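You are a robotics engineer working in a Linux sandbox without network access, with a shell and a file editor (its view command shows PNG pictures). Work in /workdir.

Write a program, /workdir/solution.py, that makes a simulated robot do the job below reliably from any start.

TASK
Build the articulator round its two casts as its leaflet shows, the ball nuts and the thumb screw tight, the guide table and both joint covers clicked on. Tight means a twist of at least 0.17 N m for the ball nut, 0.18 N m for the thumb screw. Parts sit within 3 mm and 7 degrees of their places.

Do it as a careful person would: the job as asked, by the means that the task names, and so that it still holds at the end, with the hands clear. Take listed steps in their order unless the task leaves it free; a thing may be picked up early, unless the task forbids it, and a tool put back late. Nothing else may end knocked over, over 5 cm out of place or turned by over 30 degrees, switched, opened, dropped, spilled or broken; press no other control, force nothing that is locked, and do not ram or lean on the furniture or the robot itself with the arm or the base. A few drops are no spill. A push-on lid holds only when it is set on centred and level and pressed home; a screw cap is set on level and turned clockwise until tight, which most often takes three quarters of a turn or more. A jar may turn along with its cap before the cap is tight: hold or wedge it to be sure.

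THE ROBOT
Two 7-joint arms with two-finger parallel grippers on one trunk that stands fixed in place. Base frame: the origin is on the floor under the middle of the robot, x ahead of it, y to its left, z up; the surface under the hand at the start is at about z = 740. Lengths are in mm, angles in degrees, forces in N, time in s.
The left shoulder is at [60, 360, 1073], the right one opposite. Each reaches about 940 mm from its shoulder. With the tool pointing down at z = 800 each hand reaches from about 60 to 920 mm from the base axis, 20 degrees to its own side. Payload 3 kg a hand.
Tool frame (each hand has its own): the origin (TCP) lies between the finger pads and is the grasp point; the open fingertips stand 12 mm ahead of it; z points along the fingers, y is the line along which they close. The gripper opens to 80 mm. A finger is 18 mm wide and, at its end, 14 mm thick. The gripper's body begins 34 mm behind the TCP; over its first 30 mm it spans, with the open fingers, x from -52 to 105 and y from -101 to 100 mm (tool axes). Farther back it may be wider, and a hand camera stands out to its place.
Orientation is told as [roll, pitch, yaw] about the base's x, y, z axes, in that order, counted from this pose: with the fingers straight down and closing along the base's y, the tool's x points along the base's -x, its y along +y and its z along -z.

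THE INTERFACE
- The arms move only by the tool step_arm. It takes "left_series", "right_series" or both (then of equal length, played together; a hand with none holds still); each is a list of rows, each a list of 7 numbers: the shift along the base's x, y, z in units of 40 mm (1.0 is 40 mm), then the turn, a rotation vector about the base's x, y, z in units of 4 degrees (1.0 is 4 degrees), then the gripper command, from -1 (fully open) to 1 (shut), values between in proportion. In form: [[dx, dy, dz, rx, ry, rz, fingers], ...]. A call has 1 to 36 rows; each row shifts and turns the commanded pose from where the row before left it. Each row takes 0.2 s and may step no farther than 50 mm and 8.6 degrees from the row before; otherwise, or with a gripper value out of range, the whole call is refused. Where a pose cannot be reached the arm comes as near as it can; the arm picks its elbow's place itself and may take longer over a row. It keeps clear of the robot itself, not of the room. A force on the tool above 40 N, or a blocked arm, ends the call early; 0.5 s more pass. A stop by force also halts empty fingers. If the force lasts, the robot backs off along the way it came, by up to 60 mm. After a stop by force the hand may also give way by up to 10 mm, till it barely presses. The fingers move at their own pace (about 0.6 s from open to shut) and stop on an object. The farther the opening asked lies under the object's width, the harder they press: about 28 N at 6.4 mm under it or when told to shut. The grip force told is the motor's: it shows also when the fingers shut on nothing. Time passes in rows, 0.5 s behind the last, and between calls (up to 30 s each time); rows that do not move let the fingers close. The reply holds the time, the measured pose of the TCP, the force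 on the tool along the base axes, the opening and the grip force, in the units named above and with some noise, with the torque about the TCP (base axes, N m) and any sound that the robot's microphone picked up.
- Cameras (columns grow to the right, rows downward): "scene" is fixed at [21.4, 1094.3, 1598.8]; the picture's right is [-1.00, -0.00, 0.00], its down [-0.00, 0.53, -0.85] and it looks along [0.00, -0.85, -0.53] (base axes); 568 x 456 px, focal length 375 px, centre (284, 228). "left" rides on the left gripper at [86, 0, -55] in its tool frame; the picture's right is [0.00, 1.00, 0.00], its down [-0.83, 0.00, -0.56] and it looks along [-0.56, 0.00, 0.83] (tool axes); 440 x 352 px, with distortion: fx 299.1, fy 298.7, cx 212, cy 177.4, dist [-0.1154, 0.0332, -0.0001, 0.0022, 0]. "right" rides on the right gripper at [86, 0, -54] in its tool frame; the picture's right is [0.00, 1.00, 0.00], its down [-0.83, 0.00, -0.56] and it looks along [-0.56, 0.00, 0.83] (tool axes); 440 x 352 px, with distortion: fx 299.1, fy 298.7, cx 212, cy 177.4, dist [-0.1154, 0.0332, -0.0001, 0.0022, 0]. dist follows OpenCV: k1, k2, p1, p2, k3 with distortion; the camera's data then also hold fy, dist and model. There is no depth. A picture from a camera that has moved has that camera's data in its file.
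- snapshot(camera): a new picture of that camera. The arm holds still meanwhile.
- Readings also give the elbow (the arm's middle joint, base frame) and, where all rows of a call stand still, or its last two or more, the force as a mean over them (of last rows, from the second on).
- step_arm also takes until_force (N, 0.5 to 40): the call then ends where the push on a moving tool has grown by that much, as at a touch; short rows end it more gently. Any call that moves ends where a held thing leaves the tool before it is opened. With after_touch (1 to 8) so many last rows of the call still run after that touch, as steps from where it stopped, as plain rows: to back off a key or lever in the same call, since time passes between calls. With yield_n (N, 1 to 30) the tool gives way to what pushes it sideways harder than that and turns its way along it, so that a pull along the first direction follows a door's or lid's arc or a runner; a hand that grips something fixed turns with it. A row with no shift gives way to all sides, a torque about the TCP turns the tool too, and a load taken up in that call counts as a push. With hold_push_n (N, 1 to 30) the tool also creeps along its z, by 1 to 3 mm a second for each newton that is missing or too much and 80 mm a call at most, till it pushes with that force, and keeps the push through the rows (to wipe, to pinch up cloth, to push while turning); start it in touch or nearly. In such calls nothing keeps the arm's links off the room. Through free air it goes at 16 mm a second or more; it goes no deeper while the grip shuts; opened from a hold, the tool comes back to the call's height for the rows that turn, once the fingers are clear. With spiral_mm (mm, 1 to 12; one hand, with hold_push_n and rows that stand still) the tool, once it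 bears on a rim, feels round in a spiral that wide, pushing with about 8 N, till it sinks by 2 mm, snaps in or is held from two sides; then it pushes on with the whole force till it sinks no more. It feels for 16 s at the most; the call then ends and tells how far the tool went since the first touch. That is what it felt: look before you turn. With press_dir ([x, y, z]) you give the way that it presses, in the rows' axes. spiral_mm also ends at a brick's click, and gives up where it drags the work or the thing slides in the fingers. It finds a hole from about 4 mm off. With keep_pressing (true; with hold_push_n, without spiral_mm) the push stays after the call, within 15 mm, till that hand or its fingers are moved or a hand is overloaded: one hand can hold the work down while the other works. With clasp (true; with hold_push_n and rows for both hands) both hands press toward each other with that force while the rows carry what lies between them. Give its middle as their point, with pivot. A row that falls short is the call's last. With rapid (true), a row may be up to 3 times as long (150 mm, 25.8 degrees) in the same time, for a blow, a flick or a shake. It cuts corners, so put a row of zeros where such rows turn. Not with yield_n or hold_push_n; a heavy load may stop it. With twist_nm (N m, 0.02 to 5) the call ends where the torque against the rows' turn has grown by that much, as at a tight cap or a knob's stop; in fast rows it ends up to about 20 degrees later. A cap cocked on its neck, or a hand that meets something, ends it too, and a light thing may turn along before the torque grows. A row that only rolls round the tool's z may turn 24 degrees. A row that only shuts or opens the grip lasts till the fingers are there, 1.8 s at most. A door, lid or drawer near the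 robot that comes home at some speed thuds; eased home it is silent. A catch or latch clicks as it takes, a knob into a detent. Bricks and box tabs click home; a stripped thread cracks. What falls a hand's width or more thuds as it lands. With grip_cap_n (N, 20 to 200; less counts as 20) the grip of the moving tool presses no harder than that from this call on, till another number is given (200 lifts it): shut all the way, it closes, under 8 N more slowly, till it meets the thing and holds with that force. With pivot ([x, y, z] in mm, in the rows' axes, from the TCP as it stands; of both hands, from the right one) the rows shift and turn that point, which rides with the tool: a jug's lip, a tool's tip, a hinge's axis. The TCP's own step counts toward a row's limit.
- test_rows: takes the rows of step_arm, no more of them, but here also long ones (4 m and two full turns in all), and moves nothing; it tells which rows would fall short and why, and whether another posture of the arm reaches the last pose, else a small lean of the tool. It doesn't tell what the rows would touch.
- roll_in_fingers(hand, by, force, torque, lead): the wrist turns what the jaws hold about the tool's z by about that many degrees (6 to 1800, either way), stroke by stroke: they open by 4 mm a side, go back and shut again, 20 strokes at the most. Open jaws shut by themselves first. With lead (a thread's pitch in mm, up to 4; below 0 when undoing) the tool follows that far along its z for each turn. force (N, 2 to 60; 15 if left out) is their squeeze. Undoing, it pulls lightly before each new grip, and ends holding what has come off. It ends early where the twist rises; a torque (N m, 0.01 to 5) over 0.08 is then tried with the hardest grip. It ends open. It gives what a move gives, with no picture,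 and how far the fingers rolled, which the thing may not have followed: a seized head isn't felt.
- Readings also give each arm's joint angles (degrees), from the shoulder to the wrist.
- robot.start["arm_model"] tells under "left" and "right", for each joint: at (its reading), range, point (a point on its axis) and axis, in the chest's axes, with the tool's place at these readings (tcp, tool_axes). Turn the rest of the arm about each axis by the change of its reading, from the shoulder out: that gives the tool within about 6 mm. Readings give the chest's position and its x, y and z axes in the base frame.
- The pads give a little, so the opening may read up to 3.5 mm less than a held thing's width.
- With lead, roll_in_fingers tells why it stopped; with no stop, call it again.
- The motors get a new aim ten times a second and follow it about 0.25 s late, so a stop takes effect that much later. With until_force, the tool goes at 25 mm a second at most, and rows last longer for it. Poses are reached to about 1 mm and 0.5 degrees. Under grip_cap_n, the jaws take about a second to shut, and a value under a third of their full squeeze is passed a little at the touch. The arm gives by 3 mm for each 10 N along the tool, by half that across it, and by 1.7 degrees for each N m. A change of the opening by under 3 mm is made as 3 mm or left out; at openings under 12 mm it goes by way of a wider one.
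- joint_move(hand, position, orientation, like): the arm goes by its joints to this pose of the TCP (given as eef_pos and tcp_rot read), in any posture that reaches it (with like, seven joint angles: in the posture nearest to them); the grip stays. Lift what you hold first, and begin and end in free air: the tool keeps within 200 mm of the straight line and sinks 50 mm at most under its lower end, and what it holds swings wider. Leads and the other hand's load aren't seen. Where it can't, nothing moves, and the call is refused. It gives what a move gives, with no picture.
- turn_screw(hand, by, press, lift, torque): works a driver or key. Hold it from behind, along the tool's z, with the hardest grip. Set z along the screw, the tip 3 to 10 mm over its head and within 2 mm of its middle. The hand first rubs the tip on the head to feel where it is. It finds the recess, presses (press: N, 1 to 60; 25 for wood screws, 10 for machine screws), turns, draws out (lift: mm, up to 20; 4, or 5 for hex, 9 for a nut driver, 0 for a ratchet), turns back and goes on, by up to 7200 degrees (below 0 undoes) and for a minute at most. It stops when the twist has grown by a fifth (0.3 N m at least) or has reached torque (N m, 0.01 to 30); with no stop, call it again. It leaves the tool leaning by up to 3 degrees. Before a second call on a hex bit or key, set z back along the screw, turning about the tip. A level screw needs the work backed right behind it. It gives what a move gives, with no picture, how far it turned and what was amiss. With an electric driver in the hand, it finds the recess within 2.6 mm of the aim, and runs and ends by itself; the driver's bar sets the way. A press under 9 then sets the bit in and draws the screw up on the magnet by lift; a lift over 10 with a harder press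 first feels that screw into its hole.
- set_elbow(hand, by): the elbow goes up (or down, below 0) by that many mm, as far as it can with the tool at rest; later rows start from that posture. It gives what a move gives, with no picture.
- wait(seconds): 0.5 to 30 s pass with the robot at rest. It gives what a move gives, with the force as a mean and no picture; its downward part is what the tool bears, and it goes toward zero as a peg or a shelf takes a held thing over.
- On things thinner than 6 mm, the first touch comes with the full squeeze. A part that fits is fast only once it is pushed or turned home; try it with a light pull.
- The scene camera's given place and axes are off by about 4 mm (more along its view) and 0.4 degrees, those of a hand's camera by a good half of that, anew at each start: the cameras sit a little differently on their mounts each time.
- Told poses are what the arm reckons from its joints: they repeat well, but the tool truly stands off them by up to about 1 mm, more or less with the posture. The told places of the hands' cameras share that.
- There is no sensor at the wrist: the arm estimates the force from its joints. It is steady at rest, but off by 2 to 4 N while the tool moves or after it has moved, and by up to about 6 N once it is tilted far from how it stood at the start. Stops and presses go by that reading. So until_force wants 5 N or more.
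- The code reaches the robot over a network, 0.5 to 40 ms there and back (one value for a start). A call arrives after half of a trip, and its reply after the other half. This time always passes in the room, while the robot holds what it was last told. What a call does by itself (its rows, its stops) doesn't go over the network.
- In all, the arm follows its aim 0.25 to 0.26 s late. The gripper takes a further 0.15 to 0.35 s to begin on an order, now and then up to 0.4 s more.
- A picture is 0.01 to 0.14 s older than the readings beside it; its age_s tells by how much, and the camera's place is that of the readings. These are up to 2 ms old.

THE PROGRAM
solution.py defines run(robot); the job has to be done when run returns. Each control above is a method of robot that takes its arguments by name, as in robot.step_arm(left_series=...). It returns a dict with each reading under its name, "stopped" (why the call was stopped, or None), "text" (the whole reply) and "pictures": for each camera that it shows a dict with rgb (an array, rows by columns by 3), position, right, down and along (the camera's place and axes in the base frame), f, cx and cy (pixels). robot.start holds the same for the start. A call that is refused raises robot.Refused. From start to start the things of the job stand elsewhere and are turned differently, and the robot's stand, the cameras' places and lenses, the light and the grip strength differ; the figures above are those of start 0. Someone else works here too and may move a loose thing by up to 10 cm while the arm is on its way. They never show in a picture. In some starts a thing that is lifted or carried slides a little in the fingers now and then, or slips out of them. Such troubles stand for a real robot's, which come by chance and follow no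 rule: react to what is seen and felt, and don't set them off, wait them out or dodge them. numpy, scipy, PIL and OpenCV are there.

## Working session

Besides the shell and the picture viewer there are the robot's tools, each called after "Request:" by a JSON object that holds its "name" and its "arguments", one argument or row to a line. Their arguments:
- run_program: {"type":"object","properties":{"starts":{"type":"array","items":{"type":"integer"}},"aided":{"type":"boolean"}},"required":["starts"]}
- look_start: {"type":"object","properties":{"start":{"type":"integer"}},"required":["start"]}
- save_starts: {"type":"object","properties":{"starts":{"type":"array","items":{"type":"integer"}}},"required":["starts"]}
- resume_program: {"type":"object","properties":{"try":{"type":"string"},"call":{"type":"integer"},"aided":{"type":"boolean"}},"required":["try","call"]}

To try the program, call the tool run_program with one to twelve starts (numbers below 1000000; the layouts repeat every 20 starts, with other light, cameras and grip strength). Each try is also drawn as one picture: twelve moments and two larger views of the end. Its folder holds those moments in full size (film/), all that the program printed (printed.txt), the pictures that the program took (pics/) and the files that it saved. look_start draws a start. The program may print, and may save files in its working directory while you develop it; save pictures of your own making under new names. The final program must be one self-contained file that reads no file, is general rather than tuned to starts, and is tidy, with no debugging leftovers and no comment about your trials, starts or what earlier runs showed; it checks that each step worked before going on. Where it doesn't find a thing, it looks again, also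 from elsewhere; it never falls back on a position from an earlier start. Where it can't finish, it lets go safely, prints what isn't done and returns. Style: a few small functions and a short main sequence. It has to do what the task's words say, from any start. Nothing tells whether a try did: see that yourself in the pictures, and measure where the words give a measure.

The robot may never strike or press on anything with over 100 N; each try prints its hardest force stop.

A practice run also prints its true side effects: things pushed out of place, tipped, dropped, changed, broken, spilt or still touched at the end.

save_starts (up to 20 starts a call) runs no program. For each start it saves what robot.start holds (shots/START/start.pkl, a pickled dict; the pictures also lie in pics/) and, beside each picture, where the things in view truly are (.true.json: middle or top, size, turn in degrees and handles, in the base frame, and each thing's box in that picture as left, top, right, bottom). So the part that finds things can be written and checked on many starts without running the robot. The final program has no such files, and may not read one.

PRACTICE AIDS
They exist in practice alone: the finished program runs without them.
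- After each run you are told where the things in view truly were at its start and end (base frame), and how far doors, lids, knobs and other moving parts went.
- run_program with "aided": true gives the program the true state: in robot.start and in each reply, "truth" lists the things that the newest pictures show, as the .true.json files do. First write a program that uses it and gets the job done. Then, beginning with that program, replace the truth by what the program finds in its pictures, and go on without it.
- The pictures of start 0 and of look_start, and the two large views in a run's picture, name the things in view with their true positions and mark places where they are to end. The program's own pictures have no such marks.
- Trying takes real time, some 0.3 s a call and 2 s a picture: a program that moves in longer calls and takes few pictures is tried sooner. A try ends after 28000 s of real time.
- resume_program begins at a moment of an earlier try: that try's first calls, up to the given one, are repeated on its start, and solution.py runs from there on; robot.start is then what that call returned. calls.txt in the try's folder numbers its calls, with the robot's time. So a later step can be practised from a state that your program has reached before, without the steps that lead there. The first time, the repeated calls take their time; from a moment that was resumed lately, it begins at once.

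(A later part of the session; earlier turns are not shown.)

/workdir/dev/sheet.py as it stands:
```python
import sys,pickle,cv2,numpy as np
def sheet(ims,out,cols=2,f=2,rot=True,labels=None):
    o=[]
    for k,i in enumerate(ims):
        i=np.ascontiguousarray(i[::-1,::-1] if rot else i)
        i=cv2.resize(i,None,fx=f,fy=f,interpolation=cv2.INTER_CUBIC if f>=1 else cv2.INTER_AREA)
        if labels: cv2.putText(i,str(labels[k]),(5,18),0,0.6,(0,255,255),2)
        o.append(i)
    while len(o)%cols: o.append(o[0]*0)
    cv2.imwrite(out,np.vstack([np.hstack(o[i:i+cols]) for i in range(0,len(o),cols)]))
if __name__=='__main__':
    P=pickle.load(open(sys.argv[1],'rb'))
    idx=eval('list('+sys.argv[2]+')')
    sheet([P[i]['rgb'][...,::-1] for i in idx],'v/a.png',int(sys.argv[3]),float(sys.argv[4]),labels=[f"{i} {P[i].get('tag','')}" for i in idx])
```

View /workdir/v/a.png

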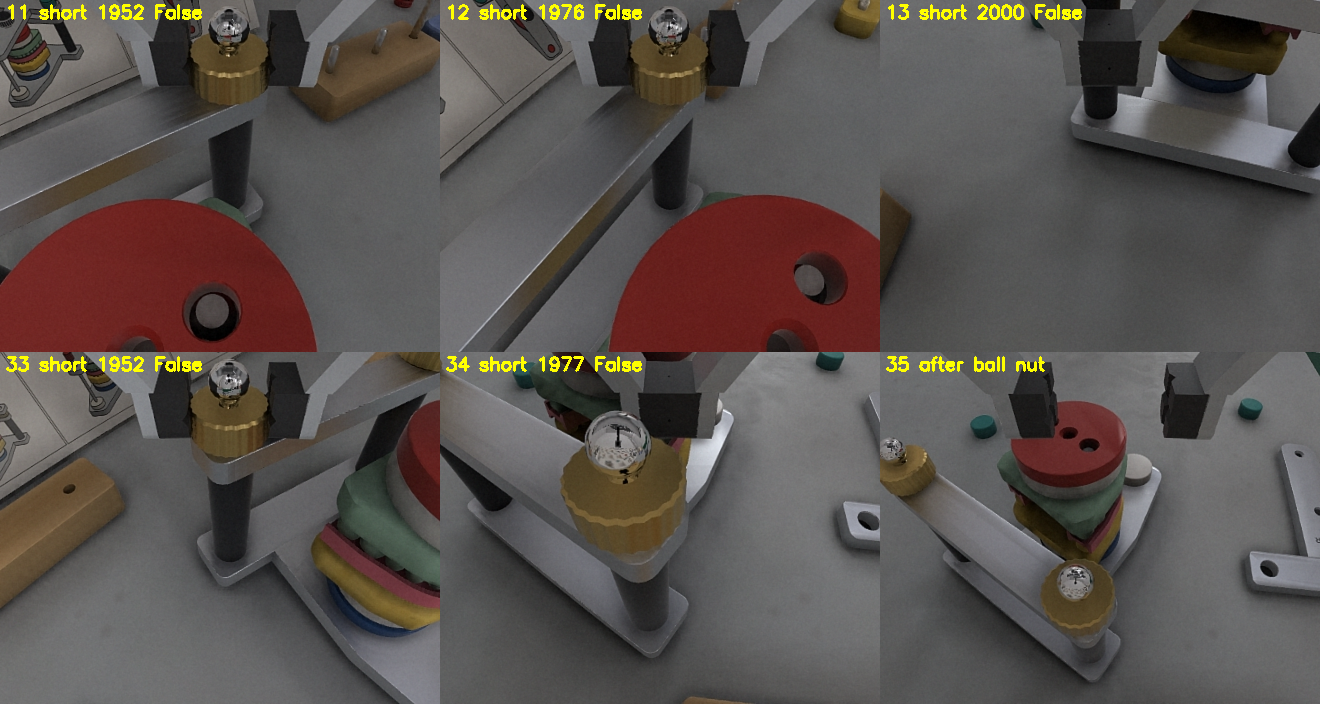

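```bash
cd /workdir; ls; ls src dev runs | head -120
```

```text
dev
old
pics
runs
shots
solution.py
src
start0
tab.py
v
dev:
cal005.pkl
cal006.pkl
calall.pkl
calall.py
data.py
exp1.py
exp2.py
exp3.py
exp4.py
exp5.py
exp6.py
exp7.py
exp8.py
expbase.py
fing.py
geo.py
logv.py
m1.py
m2.py
m3.py
mosaic.py
shapefit.py
sheet.py
xlib.py

runs:
002_start1
003_start0
004_start0
005_start10
005_start16
005_start17
006_start9
007_start10
007_start16
007_start17
008_start0
008_start1
008_start2
008_start3
008_start4
008_start5
008_start6
008_start7
008_start8
008_start9
009_start10
009_start11
009_start12
009_start13
009_start14
009_start15
009_start16
009_start17
009_start18
009_start19
010_start2
011_start4
012_start4
013_start4
014_start4
015_start10
015_start24
015_start30
015_start4
016_start4
017_start4
018_start4
019_start4
020_start4
021_start4
022_start4
023_start4

src:
10_geometry.py
20_parts.py
30_vision.py
40_arm.py
```

```bash
cd /workdir; cat src/10_geometry.py src/20_parts.py
```

```text
import itertools
from dataclasses import dataclass

import cv2
import numpy as np
from scipy import fft, ndimage
from scipy.spatial import ConvexHull
from scipy.spatial.transform import Rotation

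UP = np.array([0.0, 0.0, 1.0])


# ---------------------------------------------------------------- geometry

def frame(axes=np.eye(3), origin=(0, 0, 0)):
    pose = np.eye(4)
    pose[:3, :3], pose[:3, 3] = axes, origin
    return pose


def shift(x=0.0, y=0.0, z=0.0):
    return frame(origin=(x, y, z))


def turn(axis, degrees):
    i, j = {'x': (1, 2), 'y': (2, 0), 'z': (0, 1)}[axis]
    c, s = np.cos(np.radians(degrees)), np.sin(np.radians(degrees))
    pose = np.eye(4)
    pose[i, i], pose[i, j], pose[j, i], pose[j, j] = c, -s, s, c
    return pose


def inv(pose):
    return frame(pose[:3, :3].T, -pose[:3, :3].T @ pose[:3, 3])


def carry(pose, points):
    return np.asarray(points) @ pose[:3, :3].T + pose[:3, 3]


def norm(vectors):
    return np.linalg.norm(vectors, axis=-1)


def unit(vectors):
    return vectors / np.maximum(norm(vectors), 1e-9)[..., None]


def moved(pose, step):
    """The pose after a step: a shift and a rotation vector (radians) about its origin."""
    return frame(Rotation.from_rotvec(step[3:]).as_matrix() @ pose[:3, :3], pose[:3, 3] + step[:3])


def step_between(start, end):
    spin = Rotation.from_matrix(end[:3, :3] @ start[:3, :3].T).as_rotvec()
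    return np.r_[end[:3, 3] - start[:3, 3], spin]


def apart(one, other):
    """Distance in mm and angle in degrees between two poses."""
    step = step_between(one, other)
    return norm(step[:3]), np.degrees(norm(step[3:]))


def wrap(degrees, period=360):
    return (degrees + period / 2) % period - period / 2


def tilt_of(pose):
    return np.degrees(np.arccos(np.clip(pose[2, 2], -1, 1)))


def yaw_of(pose):
    return np.degrees(np.arctan2(pose[1, 0] - pose[0, 1], pose[0, 0] + pose[1, 1]))


def levelled(pose):
    return shift(*pose[:3, 3]) @ turn('z', yaw_of(pose))


def at_height(outline, z):
    return np.c_[outline, np.full(len(outline), float(z))]


def circle(radius, centre=(0, 0), count=24):
    angles = np.arange(count) * 2 * np.pi / count
    return np.c_[np.cos(angles), np.sin(angles)] * radius + centre


def mirrored(half):
    """A closed outline from its right half, which runs from front to rear."""
    half = np.array(half, float)
    return np.r_[half, half[::-1] * (-1, 1)]


def rounded_bar(half_length, front, rear, radius):
    arc = circle(radius, count=12)
    return mirrored(np.r_[arc[[9, 10, 11, 0]] + (half_length - radius, front + radius),
                          arc[:4] + (half_length - radius, rear - radius)])


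def along(path, spacing):
    """Evenly spread points of a polyline, and its direction at each."""
    legs = np.diff(path, axis=0)
    ends = np.cumsum(norm(legs))
    count = max(int(ends[-1] / spacing), 2)
    runs = (np.arange(count) + 0.5) * ends[-1] / count
    leg = np.searchsorted(ends, runs)
    ways = unit(legs[leg])
    return path[leg + 1] - ways * (ends[leg] - runs)[:, None], ways


class Shape:
    """A rigid body as convex solids, with the edges by which a camera sees it."""

    def __init__(self, spacing=1.5):
        self.spacing = spacing
        self.solids, self.corners, self.balls = [], [], []
        self.edges = np.zeros((0, 7))   # point, direction, weight
        self.flanks = np.zeros((0, 5))  # point on a cylinder's axis, radius, weight

    def solid(self, corners):
        self.corners.append(np.array(corners, float))
        self.solids.append(np.unique(ConvexHull(corners).equations.round(5), axis=0))
        return self

    def box(self, xs, ys, zs):
        return self.solid(list(itertools.product(xs, ys, zs)))

    def edge(self, path, weight=1.0):
        if weight:
            points, ways = along(np.array(path, float), self.spacing)
            self.edges = np.r_[self.edges, np.c_[points, ways, np.full(len(ways), weight)]]
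        return self

    def loop(self, outline, z, weight=1.0):
        return self.edge(at_height(np.r_[outline, outline[:1]], z), weight)

    def prism(self, outline, low, high, weights=(0.5, 1.0)):
        self.loop(outline, low, weights[0]).loop(outline, high, weights[1])
        return self.solid(np.r_[at_height(outline, low), at_height(outline, high)])

    def ring(self, radius, z, centre=(0, 0), weight=1.0):
        return self.loop(circle(radius, centre, 120), z, weight)

    def cylinder(self, radius, low, high, centre=(0, 0), weights=(1.0, 1.0, 1.0), tip=None):
        """A cylinder or cone; the weights are those of its lower rim, flanks and upper rim."""
        tip = tip or radius
        self.ring(radius, low, centre, weights[0]).ring(tip, high, centre, weights[2])
        if weights[1]:
            axis, _ = along(np.array([(*centre, low), (*centre, high)], float), self.spacing)
            radii = np.interp(axis[:, 2], (low, high), (radius, tip))
            self.flanks = np.r_[self.flanks, np.c_[axis, radii, np.full(len(axis), weights[1])]]
        return self.solid(np.r_[at_height(circle(radius, centre), low), at_height(circle(tip, centre), high)])

    def ball(self, radius, z):
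        self.balls.append((radius, z))
        ways = np.array([w for w in itertools.product((-1, 0, 1), repeat=3) if any(w)], float)
        return self.solid(unit(ways) * radius + (0, 0, z))

    def welded(self):
        """Drops the edges along which two of the solids join flush."""
        points, ways = self.edges[:, :3], self.edges[:, 3:6]
        outside = points + np.cross(ways, UP) * 0.7
        seam = (self.distance(outside) < 0.05) & (self.edges[:, 6] <= 1)
        self.edges = self.edges[~seam]
        return self

    def bounds(self):
        corners = np.concatenate(self.corners)
        return corners.min(0), corners.max(0)

    def distance(self, points):
        """A lower bound of the points' distances from the body; negative inside."""
        return np.min([(points @ planes[:, :3].T + planes[:, 3]).max(1) for planes in self.solids], axis=0)

    def hides(self, points, eye):
        hidden = np.zeros(len(points), bool)
        for planes in self.solids:
            start = points @ planes[:, :3].T + planes[:, 3] + 0.25
            rate = (eye - points) @ planes[:, :3].T + 1e-9
            cross = -start / rate
            enter = np.where(rate < 0, cross, 0).max(1).clip(0)
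            hidden |= enter < np.where(rate > 0, cross, 1).min(1)
        return hidden

    def contour(self, eye):
        """The edges and silhouette lines that show from a viewpoint."""
        view = eye[:2] - self.flanks[:, :2]
        spread = np.arccos(np.minimum(self.flanks[:, 3] / np.maximum(norm(view), 1e-6), 1))
        steep = norm(view) / np.maximum(norm(eye - self.flanks[:, :3]), 1e-6)
        lines = [self.edges]
        for side in (-1, 1):
            angle = np.arctan2(view[:, 1], view[:, 0]) + side * spread
            points = self.flanks[:, :3] + at_height(np.c_[np.cos(angle), np.sin(angle)], 0) * self.flanks[:, 3:4]
            lines.append(np.c_[points, np.tile(UP * side, (len(points), 1)), self.flanks[:, 4] * steep])
        for radius, z in self.balls:
            sight = unit(eye - (0, 0, z))
            across = unit(np.cross(sight, (0.6, 0.8, 0.01)))
            spokes = circle(1) @ np.array([across, np.cross(sight, across)])
            lines.append(np.c_[spokes * radius + (0, 0, z), np.cross(sight, spokes), np.full(len(spokes), 0.5)])
        lines = np.concatenate(lines)
        return lines, ~self.hides(lines[:, :3], eye)


# ---------------------------------------------------------------- the parts' shapes
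# A part's axes are those it has when built in: z up from its underside, y toward the posts.

POSTS = [(-55, 60), (55, 60)]
FRONT_HOLE = (0, -72)
FRAME_PEGS = [(0, -16), (0, 16)]
CAST_PEGS = [(-14, 0), (14, 0)]
CAST_BASE = mirrored([(1, -30.5), (19.7, -24.8), (29, -8.4), (34.3, 20.2), (29.9, 28.8)])


def drilled(shape, radius, z, centres, weight=2):
    for centre in centres:
        shape.ring(radius, z, centre, weight)
    return shape


def pegged(shape, z):
    for centre in CAST_PEGS:
        shape.cylinder(4.3, z, z + 5.4, centre, (0.4, 1, 1), tip=2.85)
    return shape


def toothed(shape, low, high):
    arch = mirrored([(0, -22), (11, -19), (20, -8), (27, 21)])
    for pair in (0, 1, 2, 4, 5, 6):
        shape.prism(np.r_[circle(4.5, arch[pair], 6), circle(4.5, arch[pair + 1], 6)], low, high, (0, 0))
    return shape


def lower_frame_shape():
    nose = mirrored([(11, -89.7), (17.2, -88), (21.8, -82), (36, -19.5), (36, 50)])
    shape = Shape(2).prism(rounded_bar(69, 44.8, 75, 5.2), 0, 16.4).prism(nose, 0, 16.4).welded()
    for post, peg in zip(POSTS, FRAME_PEGS):
        shape.cylinder(2.8, 16.4, 102, post, (0, 0.7, 0.5)).cylinder(2.8, 16.4, 21.7, peg, (0.3, 0.3, 0.3), tip=2.5)
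    return drilled(shape, 4.4, 16.4, [FRONT_HOLE])


def upper_frame_shape():
    nose = mirrored([(7, -87.5), (14.5, -84), (17.7, -76), (22.2, 50)])
    shape = Shape(2).prism(rounded_bar(69, 45.8, 73.8, 5.3), 0, 9.7).prism(nose, 0, 9.7).welded()
    return drilled(drilled(shape, 4.4, 9.7, [FRONT_HOLE, (0, 0)]), 6.4, 9.7, POSTS)


def crossbar_shape():
    return drilled(Shape(2).prism(rounded_bar(67.1, -11.1, 11.1, 7.4), 0, 9.8), 3.9, 9.8, [(-55, 0), (55, 0)])


def lower_plate_shape():
    return pegged(drilled(Shape().cylinder(28.7, 0, 8.6), 3.2, 8.6, FRAME_PEGS), 8.6)


def upper_plate_shape():
    return drilled(Shape().cylinder(28.7, 0, 8.6), 4.6, 8.6, CAST_PEGS + [(0, 0)])


def lower_cast_shape():
    return toothed(Shape().cylinder(27.4, 0, 11, weights=(1, 0.5, 0)).prism(CAST_BASE, 11, 22.4, (1, 0.6)), 22, 33.5)


def upper_cast_shape():
    shape = Shape().cylinder(27.7, 23.9, 32.3).prism(CAST_BASE, 10.9, 22.6, (0.4, 1))
    return toothed(pegged(shape, 32.3), 0.5, 11)


def wax_shape():
    outer = np.array([(0, -27.2), (7, -26.2), (14, -23.4), (22.1, -17), (26.5, -10), (29.2, -2), (33.2, 10), (35.3, 25.7)])
    inner = np.array([(0, -13.9), (3.5, -13.6), (7, -12.7), (10, -9.5), (12.1, -5), (14.2, 1), (16.1, 12), (18.8, 27.3)])
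    shape = Shape()
    for side in ((1, 1), (-1, 1)):
        for path, z in itertools.product((outer, inner), (0, 8.7)):
            shape.edge(at_height(path * side, z))
        shape.edge(at_height(np.array([outer[-1], inner[-1]]) * side, 5.6))
        for k in range(len(outer) - 1):
            shape.prism(np.r_[outer[k:k + 2], inner[k:k + 2]] * side, 0, 8.7, (0, 0))
    return shape


def guide_shape():
    return Shape().cylinder(14.9, 9.5, 18.6).cylinder(4, 0, 9.5, weights=(0, 0, 0))


def pillar_shape():
    return Shape().cylinder(8.5, 0, 65.7).ring(4.1, 65.7, weight=0.5)


def nut_shape():
    return Shape().cylinder(12.4, 0, 10.6).ball(5.5, 17.9)


def pin_shape():
    return Shape().cylinder(7.4, 105, 119.2).cylinder(2.9, 0, 105, weights=(0, 0.5, 0))


def screw_shape():
    shape = Shape().cylinder(13.9, 25.2, 36).cylinder(7, 18, 25.2, weights=(0.3, 0.3, 0))
    return shape.cylinder(3, 0.9, 18, weights=(0.3, 1, 0.3))


def cover_shape():
    return Shape().cylinder(12, 0, 12.9)
```

```bash
cd /workdir; cat src/30_vision.py src/40_arm.py
```

```text
# ---------------------------------------------------------------- seeing

OPPONENT = np.array([[0.33, 0.34, 0.33], [0.9, -0.9, 0.0], [0.45, 0.45, -0.9]], np.float32)
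ON_BENCH = (30, 30, 0.01, 0.01, 0.01, 30)  # how far a fit may go: mm along and degrees about x, y, z
LEVEL = (30, 30, 10, 0.01, 0.01, 30)
FREE = (30, 30, 30, 30, 30, 30)


class Picture:
    """A hand camera's picture, white-balanced on the grey in it."""

    def __init__(self, data, tool, mount, fingers):
        self.tool, self.pose, self.fingers = tool, tool @ mount, fingers
        self.focal = np.array([data['f'], data.get('fy', data['f'])])
        self.centre = np.array([data['cx'], data['cy']])
        self.dist = np.array(data.get('dist', np.zeros(5)), float)
        rgb = np.asarray(data['rgb'], np.float32)
        self.size = np.array(rgb.shape[1::-1])
        some = rgb[::4, ::4].reshape(-1, 3)
        grey = some[(np.ptp(some, axis=1) < 0.25 * some.max(1)) & (some.max(1) > 0.5 * np.percentile(some, 90))]
        self.rgb = cv2.GaussianBlur(rgb / np.median(grey if len(grey) > 50 else some + 1, axis=0), (0, 0), 0.6)
        self.shades = self.rgb @ OPPONENT.T

    def project(self, points):
        """The pixels of points, and which of them lie in the picture."""
        local = carry(inv(self.pose), points)
        depth = np.maximum(local[..., 2], 1)
        x, y = local[..., 0] / depth, local[..., 1] / depth
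        r2 = np.minimum(x * x + y * y, 2)
        k1, k2, p1, p2, k3 = self.dist
        gain = 1 + r2 * (k1 + r2 * (k2 + r2 * k3))
        pixels = np.stack([x * gain + 2 * p1 * x * y + p2 * (r2 + 2 * x * x),
                           y * gain + 2 * p2 * x * y + p1 * (r2 + 2 * y * y)], -1) * self.focal + self.centre
        return pixels, (r2 < 2) & (depth > 1) & (pixels > 2).all(-1) & (pixels < self.size - 3).all(-1)

    def shows(self, points, others=()):
        """Which points are in the picture and not behind the fingers or other things."""
        eye = self.pose[:3, 3]
        seen = self.project(points)[1]
        for shape, pose in [(self.fingers, self.tool)] * bool(self.fingers) + list(others):
            local, local_eye = carry(inv(pose), points), carry(inv(pose), eye)
            low, high = shape.bounds()
            miss = norm(np.cross(unit(local - local_eye), (low + high) / 2 - local_eye))
            near = seen & (miss < norm(high - low) / 2)
            if near.any():
                seen[near] = ~shape.hides(local[near], local_eye)
        return seen

    def contour(self, shape, pose, others=()):
        lines, open_ = shape.contour(carry(inv(pose), self.pose[:3, 3]))
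        lines = lines[open_]
        return lines[self.shows(carry(pose, lines[:, :3]), others)]

    def contrasts(self, lines, pose, reach):
        """Edge contrast at half-pixel steps across the lines; also their pixels and normals."""
        points = carry(pose, lines[:, :3])
        pixels = self.project(points)[0]
        ways = unit(self.project(points + 0.1 * lines[:, 3:6] @ pose[:3, :3].T)[0] - pixels)
        normals = ways[:, ::-1] * (1, -1)
        across = np.arange(-reach - 1, reach + 1.1, 0.5)
        grid = pixels[:, None] + across[:, None] * normals[:, None]
        profile = sum(sample(self.shades, grid + k * ways[:, None]) for k in (-1, 0, 1)) / 3
        return norm(profile[:, 2:] - profile[:, :-2]), pixels, normals

    def match(self, lines, pose, reach):
        """For each point of the lines: the nearest strong edge's pixel, the normal, and a weight."""
        contrast, pixels, normals = self.contrasts(lines, pose, reach)
        before, middle, after = contrast[:, :-2], contrast[:, 1:-1], contrast[:, 2:]
        across = np.arange(-reach, reach + 0.1, 0.5)
        worth = np.where((middle >= before) & (middle > after), clarity(middle), 0)
        best = np.arange(len(lines)), (worth * np.exp(-(across / reach) ** 2)).argmax(1)
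        bend = np.minimum((before - 2 * middle + after)[best], -1e-6)
        offset = across[best[1]] + np.clip(0.25 * (before - after)[best] / bend, -0.5, 0.5)
        return pixels + offset[:, None] * normals, normals, worth[best] * lines[:, 6]


def sample(image, pixels):
    pixels = pixels.astype(np.float32)
    return cv2.remap(image, pixels[..., 0], pixels[..., 1], cv2.INTER_CUBIC, borderMode=cv2.BORDER_REPLICATE)


def clarity(contrast):
    return contrast ** 2 / (contrast ** 2 + 0.05 ** 2)


def edge_equations(picture, lines, pose, reach):
    """Weighted offsets of the seen edges from the lines, their rates of change with a shift, and the points."""
    found, normals, weights = picture.match(lines, pose, reach)
    points = carry(pose, lines[:, :3])
    pixels = picture.project(points + np.r_[np.zeros((1, 3)), 0.01 * np.eye(3)][:, None])[0]
    offsets = ((found - pixels[0]) * normals).sum(1)
    rates = ((pixels[1:] - pixels[0]) * normals).sum(2).T / 0.01
    weights = np.sqrt(weights) / (1 + (2.5 * offsets / reach) ** 2)
    return offsets * weights, rates * weights[:, None], points


def stiffness(freedom):
    return np.diag(1 / np.r_[freedom[:3], np.radians(freedom[3:])] ** 2)


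def fit(shape, pose, pictures, freedom=ON_BENCH, others=(), reaches=(6, 4, 3, 2, 1.5, 1.5), axes=np.eye(3)):
    """Moves a shape until its contour lies on the pictures' edges."""
    start = pose
    basis = np.kron(np.eye(2), axes)
    prior = basis @ stiffness(freedom) @ basis.T
    for count, reach in enumerate(reaches):
        if count % 2 == 0:
            contours = [picture.contour(shape, pose, others) for picture in pictures]
        left, right = prior.copy(), prior @ step_between(pose, start)
        for picture, lines in zip(pictures, contours):
            if len(lines):
                offsets, rates, points = edge_equations(picture, lines, pose, reach)
                rows = np.c_[rates, np.cross(points - pose[:3, 3], rates)]
                left += rows.T @ rows
                right += rows.T @ offsets
        pose = moved(pose, np.linalg.solve(left, right))
    return pose


def support(shape, pose, pictures, others=()):
    """The share of a shape's contour that lies on edges in the pictures."""
    found, total = 0.0, 10.0
    for picture in pictures:
        lines = picture.contour(shape, pose, others)
        if len(lines):
            pixels, _, weights = picture.match(lines, pose, 2)
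            offsets = norm(pixels - picture.project(carry(pose, lines[:, :3]))[0])
            slack = 0.8 + 80 / norm(picture.pose[:3, 3] - pose[:3, 3])
            found += weights @ np.exp(-(offsets / slack) ** 2)
            total += lines[:, 6].sum()
    return found / total


# ---------------------------------------------------------------- the arms

DOWN = frame(np.diag([-1.0, 1.0, -1.0]))
WIDE = 80.0
FINGERTIP = 12.0


class Setback(Exception):
    """A step did not go as planned."""


def finger_shape(opening):
    shape = Shape()
    for side in (-1, 1):
        shape.box((-10, 10), (side * (opening / 2 - 0.5), side * (opening / 2 + 15)), (-8, 11.5))
        shape.solid([(x, side * (opening / 2 + y), z) for x in (-12, 12) for y, z in ((6, -6), (17, -5), (14, -37), (28, -37))])
    return shape


def pad_edges():
    """The dark finger pads' outline as the hand's camera sees it, with the gripper wide open."""
    shape = Shape(1)
    for side in ((1, 1, 1), (1, -1, 1)):
        for line in ([(8.7, 48.5, 9.88), (8.7, 41.2, 9.7)], [(8.7, 49.46, 8.5), (8.7, 49.51, -2.8)],
                     [(7, 49.4, -4.36), (-7, 48.43, -5.35)], [(-8.7, 47.5, -5.45), (-8.7, 41.3, -5.26)]):
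            shape.edge(np.array(line) * side)
    return shape


def lean_of(pose):
    """The rotation vector that takes a tool from pointing straight down to its direction."""
    axis = np.cross(-UP, pose[:3, 2])
    return unit(axis) * np.arctan2(norm(axis), -pose[2, 2])


def heading_of(pose):
    return yaw_of(moved(pose, np.r_[0, 0, 0, -lean_of(pose)]) @ DOWN)


def tool_pose(origin, heading, lean=(0, 0, 0)):
    return moved(turn('z', heading) @ DOWN, np.r_[origin, lean])


class Arm:
    def __init__(self, robot, side):
        self.robot, self.side, self.sign = robot, side, 1 if side == 'left' else -1
        self.reply, self.opening = robot.start, WIDE
        self.aim, self.readings = self.pose, 3
        self.shoulder = np.add(robot.start['chest position'], robot.start['arm_model'][side]['point'][0])
        data = robot.start['pictures'][side]
        axes = Rotation.from_matrix(np.c_[data['right'], data['down'], data['along']]).as_matrix()
        self.mount = inv(self.pose) @ frame(axes, data['position'])

    def reading(self, name):
        return np.array(self.reply[f'{self.side}_{name}'])

    @property
    def pose(self):
        axes = Rotation.from_euler('xyz', self.reading('tcp_rot'), degrees=True).as_matrix()
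        return frame(axes, self.reading('eef_pos')) @ DOWN

    def look(self):
        data = self.robot.snapshot(camera=self.side)['pictures'][self.side]
        return Picture(data, self.pose, self.mount, finger_shape(self.reading('grip_width')))

    def calibrate(self, picture):
        """Finds how the camera sits on its mount from where it sees the open finger pads."""
        pads = pad_edges()
        steps = np.array(list(itertools.product(np.arange(-7, 7.1, 0.5), np.arange(-7, 7.1, 0.5), range(-14, 15))))
        points = carry(picture.tool, pads.edges[::2, :3]) + (steps @ picture.pose[:3, :3].T)[:, None]
        slope = norm(np.stack(np.gradient(cv2.GaussianBlur(picture.shades[..., 0], (0, 0), 1)), -1))
        best = np.sqrt(sample(slope, picture.project(points)[0]).clip(0)).sum(1).argmax()
        seen = moved(picture.tool, np.r_[picture.pose[:3, :3] @ steps[best], 0, 0, 0])
        seen = fit(pads, seen, [picture], (9, 9, 9, 0.01, 0.01, 1), axes=picture.pose[:3, :3])
        self.mount = inv(seen) @ picture.pose
        return support(pads, seen, [picture])

    def heading(self, pose):
        """The tool's heading, counted through the turns that the wrist allows."""
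        out = pose[:3, 3] - 207 * pose[:3, 2] - self.shoulder
        middle = np.degrees(np.arctan2(out[1], out[0])) - 45 * self.sign
        return middle + wrap(heading_of(pose) - middle)

    def line(self, start, end, stride=45.0):
        """The poses from start to end, a row apart and slowing down at both ends."""
        first, last = (np.r_[pose[:3, 3], self.heading(pose), lean_of(pose)] for pose in (start, end))
        change = last - first
        rows = max(norm(change[:3]) / stride, (abs(change[3]) + np.degrees(norm(change[4:]))) / 8.3)
        pace = np.r_[0.4, np.ones(int(rows)), 0.45, 0.15]
        states = first + np.outer(np.cumsum(pace) / pace.sum(), change)
        return [tool_pose(state[:3], state[3], state[4:]) for state in states]

    def follow(self, poses, **options):
        """Moves through the poses, one a row. Returns why it stopped early, or None."""
        for first in range(0, len(poses), 36):
            chunk = poses[first:first + 36]
            steps = [step_between(a, b) for a, b in zip([self.aim] + chunk, chunk)]
            rows = [np.r_[step[:3] / 40, np.degrees(step[3:]) / 4, 1 - 2 * self.opening / WIDE].tolist() for step in steps]
            self.reply = self.robot.step_arm(**{f'{self.side}_series': rows}, **options)
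            self.aim = chunk[-1]
            stopped = self.reply['stopped'] or 'out of reach' in self.reply['text'] and 'a place was out of reach'
            if stopped or 'hold_push_n' in options:
                self.reckon(afresh=True)
                if stopped and 'asked' not in stopped:
                    raise Setback(stopped)
                return stopped

    def reckon(self, afresh=False):
        """The commanded pose isn't told, so it is estimated as a running mean of the readings."""
        self.readings = 1 if afresh else min(self.readings + 1, 5)
        self.aim = moved(self.aim, step_between(self.aim, self.pose) / self.readings)

    def move(self, *goals, stride=45.0, **options):
        legs = [self.line(start, end, stride) for start, end in zip((self.aim, *goals), goals)]
        stopped = self.follow(sum(legs, []), **options)
        if not options:
            self.reckon()
        return stopped

    def set_fingers(self, opening, force=200):
        self.opening = float(np.clip(opening, 0, WIDE))
        self.follow([self.aim], grip_cap_n=force)
        return self.reading('grip_width')
```

```bash
cd /workdir; cat dev/expbase.py dev/exp8.py; cat dev/logv.py dev/data.py
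```

```text
import pickle,time
LOG=[]
class Spy:
    def __init__(s,r):
        s.r=r; s.start=r.start; s.Refused=r.Refused; s.n=0; s.truth=None
        for h in ('left','right'):
            if h not in s.start['pictures']: s.start['pictures'][h]=s.snapshot(camera=h)['pictures'][h]
    def __getattr__(s,n):
        def f(**k):
            s.n+=1; r=getattr(s.r,n)(**k)
            if n=='snapshot': s.pic=r['pictures'][k['camera']]; s.truth=r.get('truth')
            else:
                extra=[l for l in r['text'].split('\n') if not l.startswith(('time','left_','right_','chest','right joints','left joints'))]
                if extra: print('   #',s.n,n,[e.replace('the force on the tool changed by as much as was asked; the commanded pose now lies on the row\'s line, as far along as the tool got','touch') for e in extra])
            return r
        return f
def look(a,tag):
    p=a.look(); LOG.append(dict(data=a.robot.pic,tool=a.pose,mount=a.mount,w=float(a.reading('grip_width')),tag=tag,truth=a.robot.truth)); pickle.dump(LOG,open('log.pkl','wb')); return p
def say(a,tag,ref=None):
    ref=a.aim if ref is None else ref
    print(f'  [{a.robot.n}]',tag,a.reply['time'],'d',(a.pose[:3,3]-ref[:3,3]).round(1),'F',a.reading('ft_force'),'T',a.reading('torque'),'w',a.reading('grip_width'),a.reading('gripper_force'))
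def tpose(t,dy=0): return shift(t['centre'][0],t['centre'][1],t['foot_top_z'][0])@turn('z',t['yaw'])@shift(0,dy,0)
def at_z(p,z): q=p.copy();q[2,3]=z;return q
def travel(a,goal,z=880):
    z=max(z,goal[2,3]); L=[at_z(a.aim,z)] if a.aim[2,3]<z-1 else []
    L.append(at_z(goal,z))
    if z>goal[2,3]+1: L.append(goal)
    a.move(*L)
def best(a,L): return min(L,key=lambda p:abs(a.heading(p)+20*a.sign))
def fmt(P): return f'{P[:3,3].round(2)} yaw {yaw_of(P):.1f} tilt {tilt_of(P):.1f}'
def pick(a,name,shape,P,grips,w,force=20,rnd=False,z=880,back=65):
    print('PICK',name); a.opening=min(80,w+20)
    if rnd: P=shift(*P[:3,3])
    g=min(grips,key=lambda g:abs(a.heading(P@g)+30*a.sign))
    travel(a,P@g@shift(z=-back),z); p=look(a,'pre '+name)
    P=fit(shape,P,[p],(30,30,.01,.01,.01,.01 if rnd else 30)); print('  seen',fmt(P),support(shape,P,[p]))
    a.move(P@g,stride=25); say(a,'at grip'); look(a,'at '+name)
    t=min([t for t in a.robot.truth if t['name']==name],key=lambda t:norm(t['centre']-P[:3,3]),default=None)
    if t is None or norm((t['centre']-P[:3,3])[:2])>12:
        a.move(shift(z=170)@a.aim); look(a,'lost'); t=min([t for t in a.robot.truth if t['name']==name],key=lambda t:norm(t['centre']-P[:3,3]))
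        return pick(a,name,shape,tpose(t,6.5*('upper art' in name)),grips,w,force,rnd,z,back)
    a.set_fingers(0,force); say(a,'closed')
    p=look(a,'closed '+name); Q=fit(shape,P,[p],(30,30,.01,.01,.01,.01 if rnd else 30)); print('  closed',fmt(Q),support(shape,Q,[p]),'in hand',fmt(g@inv(a.pose)@Q))
    return inv(a.pose)@Q,g
def place(a,name,shape,H,seats,depth,z=900,hover=12,force=8,over=4):
    goal=best(a,[S@inv(H) for S in seats]); goal=tool_pose(goal[:3,3],heading_of(goal)); 
    travel(a,shift(z=depth+hover)@goal,z); say(a,'hover'); p=look(a,'hover '+name)
    Q=fit(shape,a.pose@H,[p],(3,3,3,3,3,3),axes=a.pose[:3,:3]); print('  held',fmt(inv(a.pose@H)@Q),support(shape,Q,[p]))
    a.move(shift(z=depth+3)@goal,stride=4); say(a,'near')
    a.move(shift(z=-over)@goal,stride=2 if depth<30 else 5,until_force=force); say(a,'down',goal)
    return goal
def release(a,name,w,F,by=10):
    a.set_fingers(w+by); say(a,'open'); a.move(shift(z=60)@a.aim,stride=25); look(a,'after '+name)
    for t in a.robot.truth:
        q=carry(inv(F),t['centre'])
        if abs(q[0])<60 and abs(q[1])<80 and t['name']==name: print('     ',t['name'],q.round(1),np.array(t['foot_top_z'])-740,t['yaw'],t['tilt'],{k:v for k,v in t.items() if k not in('name','centre','size','yaw','tilt','foot_top_z','box')})
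def G(z,x=0,y=0,yaws=(90,-90)): return [shift(x,y,z)@turn('z',w)@DOWN for w in yaws]
def setup(robot):
    np.set_printoptions(suppress=True,linewidth=200)
    robot=Spy(robot); R,L=Arm(robot,'right'),Arm(robot,'left')
    for a,y in ((L,520),(R,-300)):
        a.opening=80; travel(a,tool_pose((400,y,1000),0)); p=look(a,'cal'); p.fingers=None; m=a.mount; print('cal',a.calibrate(p),step_between(np.eye(4),inv(m)@a.mount).round(3))
    return robot,R,L

def find_frame(R,T):
    F=tpose(T['lower articulator frame'][0],7.5); LF=lower_frame_shape(); P=[]
    for h in (-50,50):
        travel(R,tool_pose(F[:3,3]+(0,0,190),h)); P.append(look(R,'frame'))
    F=fit(LF,F,P); print('frame',fmt(F),support(LF,F,P)); return F
def truths(robot):
    T={}
    for c in ('scene','left','right'):
        for t in robot.snapshot(camera=c)['truth']:
            if not any(norm(np.subtract(t['centre'],u['centre']))<3 for u in T.get(t['name'],[])): T.setdefault(t['name'],[]).append(t)
    return T
def twist(a,name,total=1880):
    def st(tag):
        look(a,tag); t=[t for t in a.robot.truth if t['name']==name and norm(t['centre']-a.pose[:3,3])<30]; f={t['name'][-9:]:t['yaw'] for t in a.robot.truth if 'lower art' in t['name'] or 'upper' in t['name']}
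        print(tag,f'{a.reply["time"]} hd {a.heading(a.pose):.0f} z {a.pose[2,3]} {t and (t[0]["yaw"],t[0]["foot_top_z"][0])}',*f.values(),'Fz',a.reading('ft_force')[2],'T',a.reading('torque')[2])
        return [t['yaw'] for t in a.robot.truth if 'lower art' in t['name']][0]
    P=a.pose[:3,3].copy(); out=P-a.shoulder; mid=np.degrees(np.arctan2(out[1],out[0]))-45*a.sign; hi,lo=mid+135,mid-135; done=0
    def roll(by):
        n=int(np.ceil(abs(by)/23)); return [a.aim@turn('z',by*k/n) for k in range(1,n+1)]
    def again():
        w=a.reading('grip_width'); a.set_fingers(w+10); a.follow([tool_pose(P-UP*done/360,a.heading(a.aim))]); a.follow(roll(a.heading(a.aim)-hi)); a.set_fingers(0)
    f0=st('start')
    while done<total:
        by=min(a.heading(a.aim)-lo,total-done)
        a.follow([a.aim@shift(z=1.5)]); s=a.follow(roll(by),twist_nm=.4); done+=by; f0=st(f'long {done:.0f}')
        if s: break
        if a.heading(a.aim)-lo<60: again()
    hits=0
    for k in range(30):
        if a.heading(a.aim)-lo<10: again()
        h=a.heading(a.pose); s=a.follow([a.aim]+[a.aim@turn('z',8*i) for i in range(1,4)],hold_push_n=12,twist_nm=.3); done+=h-a.heading(a.pose); f=st(f'short {done:.0f} {bool(s)}')
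        hits+=bool(s)
        if abs(wrap(f-f0))>4 or hits>=3: break
def run(robot):
    np.set_printoptions(suppress=True,linewidth=200)
    spy=Spy(robot); R=Arm(spy,'right'); R.opening=0
    twist(R,'ball nut'); R.set_fingers(36); R.move(shift(z=60)@R.aim)
    robot.start.update({k:v for k,v in R.reply.items()}); robot.start['pictures']={}
    robot,R,L=setup(robot); T=truths(robot); F=find_frame(R,T)
    S=lambda x,y,z,ys=(0,):[F@shift(x,y,z)@turn('z',w) for w in ys]
    allw=range(0,360,15); R0=R
    for name,k,shape,gr,w,seats,depth,rnd in [
      ('ball nut',0,nut_shape(),G(14.5,yaws=(0,)),25,(-55,60,98.6,allw),4,1),
      ('upper articulator frame',0,upper_frame_shape(),G(13.5,y=18),42,(0,0,104.4),13,0),
      ('incisal pin',0,pin_shape(),G(114,yaws=(0,)),15,(0,-72,27,allw),88,1)]:
        P=tpose(sorted(T[name],key=lambda t:-t['centre'][1])[k],6.5*('frame' in name))
        H,g=pick(R,name,shape,P,gr,w,200,rnd,z=920)
        goal=place(R,name,shape,H,S(*seats),depth,z=980 if 'pin' in name else 920)
        if 'nut' in name: twist(R,name)
        release(R,name,w,F)
        if 'nut' in name: F=find_frame(R,truths(robot))
    print(F[:3,3])
import sys,pickle;sys.path.insert(0,'/workdir/dev')
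from sheet import sheet
L=pickle.load(open(sys.argv[1]+'/log.pkl','rb'))
idx=[i for i,l in enumerate(L) if any(k in l['tag'] for k in sys.argv[2].split(','))]
sheet([L[i]['data']['rgb'][...,::-1] for i in idx],'v/a.png',int(sys.argv[3]),float(sys.argv[4]),labels=[f"{i} {L[i]['tag']}" for i in idx])
import pickle,json,numpy as np,glob
def survey(s): return pickle.load(open(f'/workdir/runs/00{8 if s<10 else 9}_start{s}/pics.pkl','rb'))
def truth(s):
    out=[]
    L=json.load(open(f'/workdir/shots/{s}/pics/000_scene.true.json'))['things']
    for p in survey(s): L=L+(p['truth'] or [])
    for t in L:
        if not any(o['name']==t['name'] and np.linalg.norm(np.subtract(o['centre'],t['centre']))<5 for o in out): out.append(t)
    return out
```

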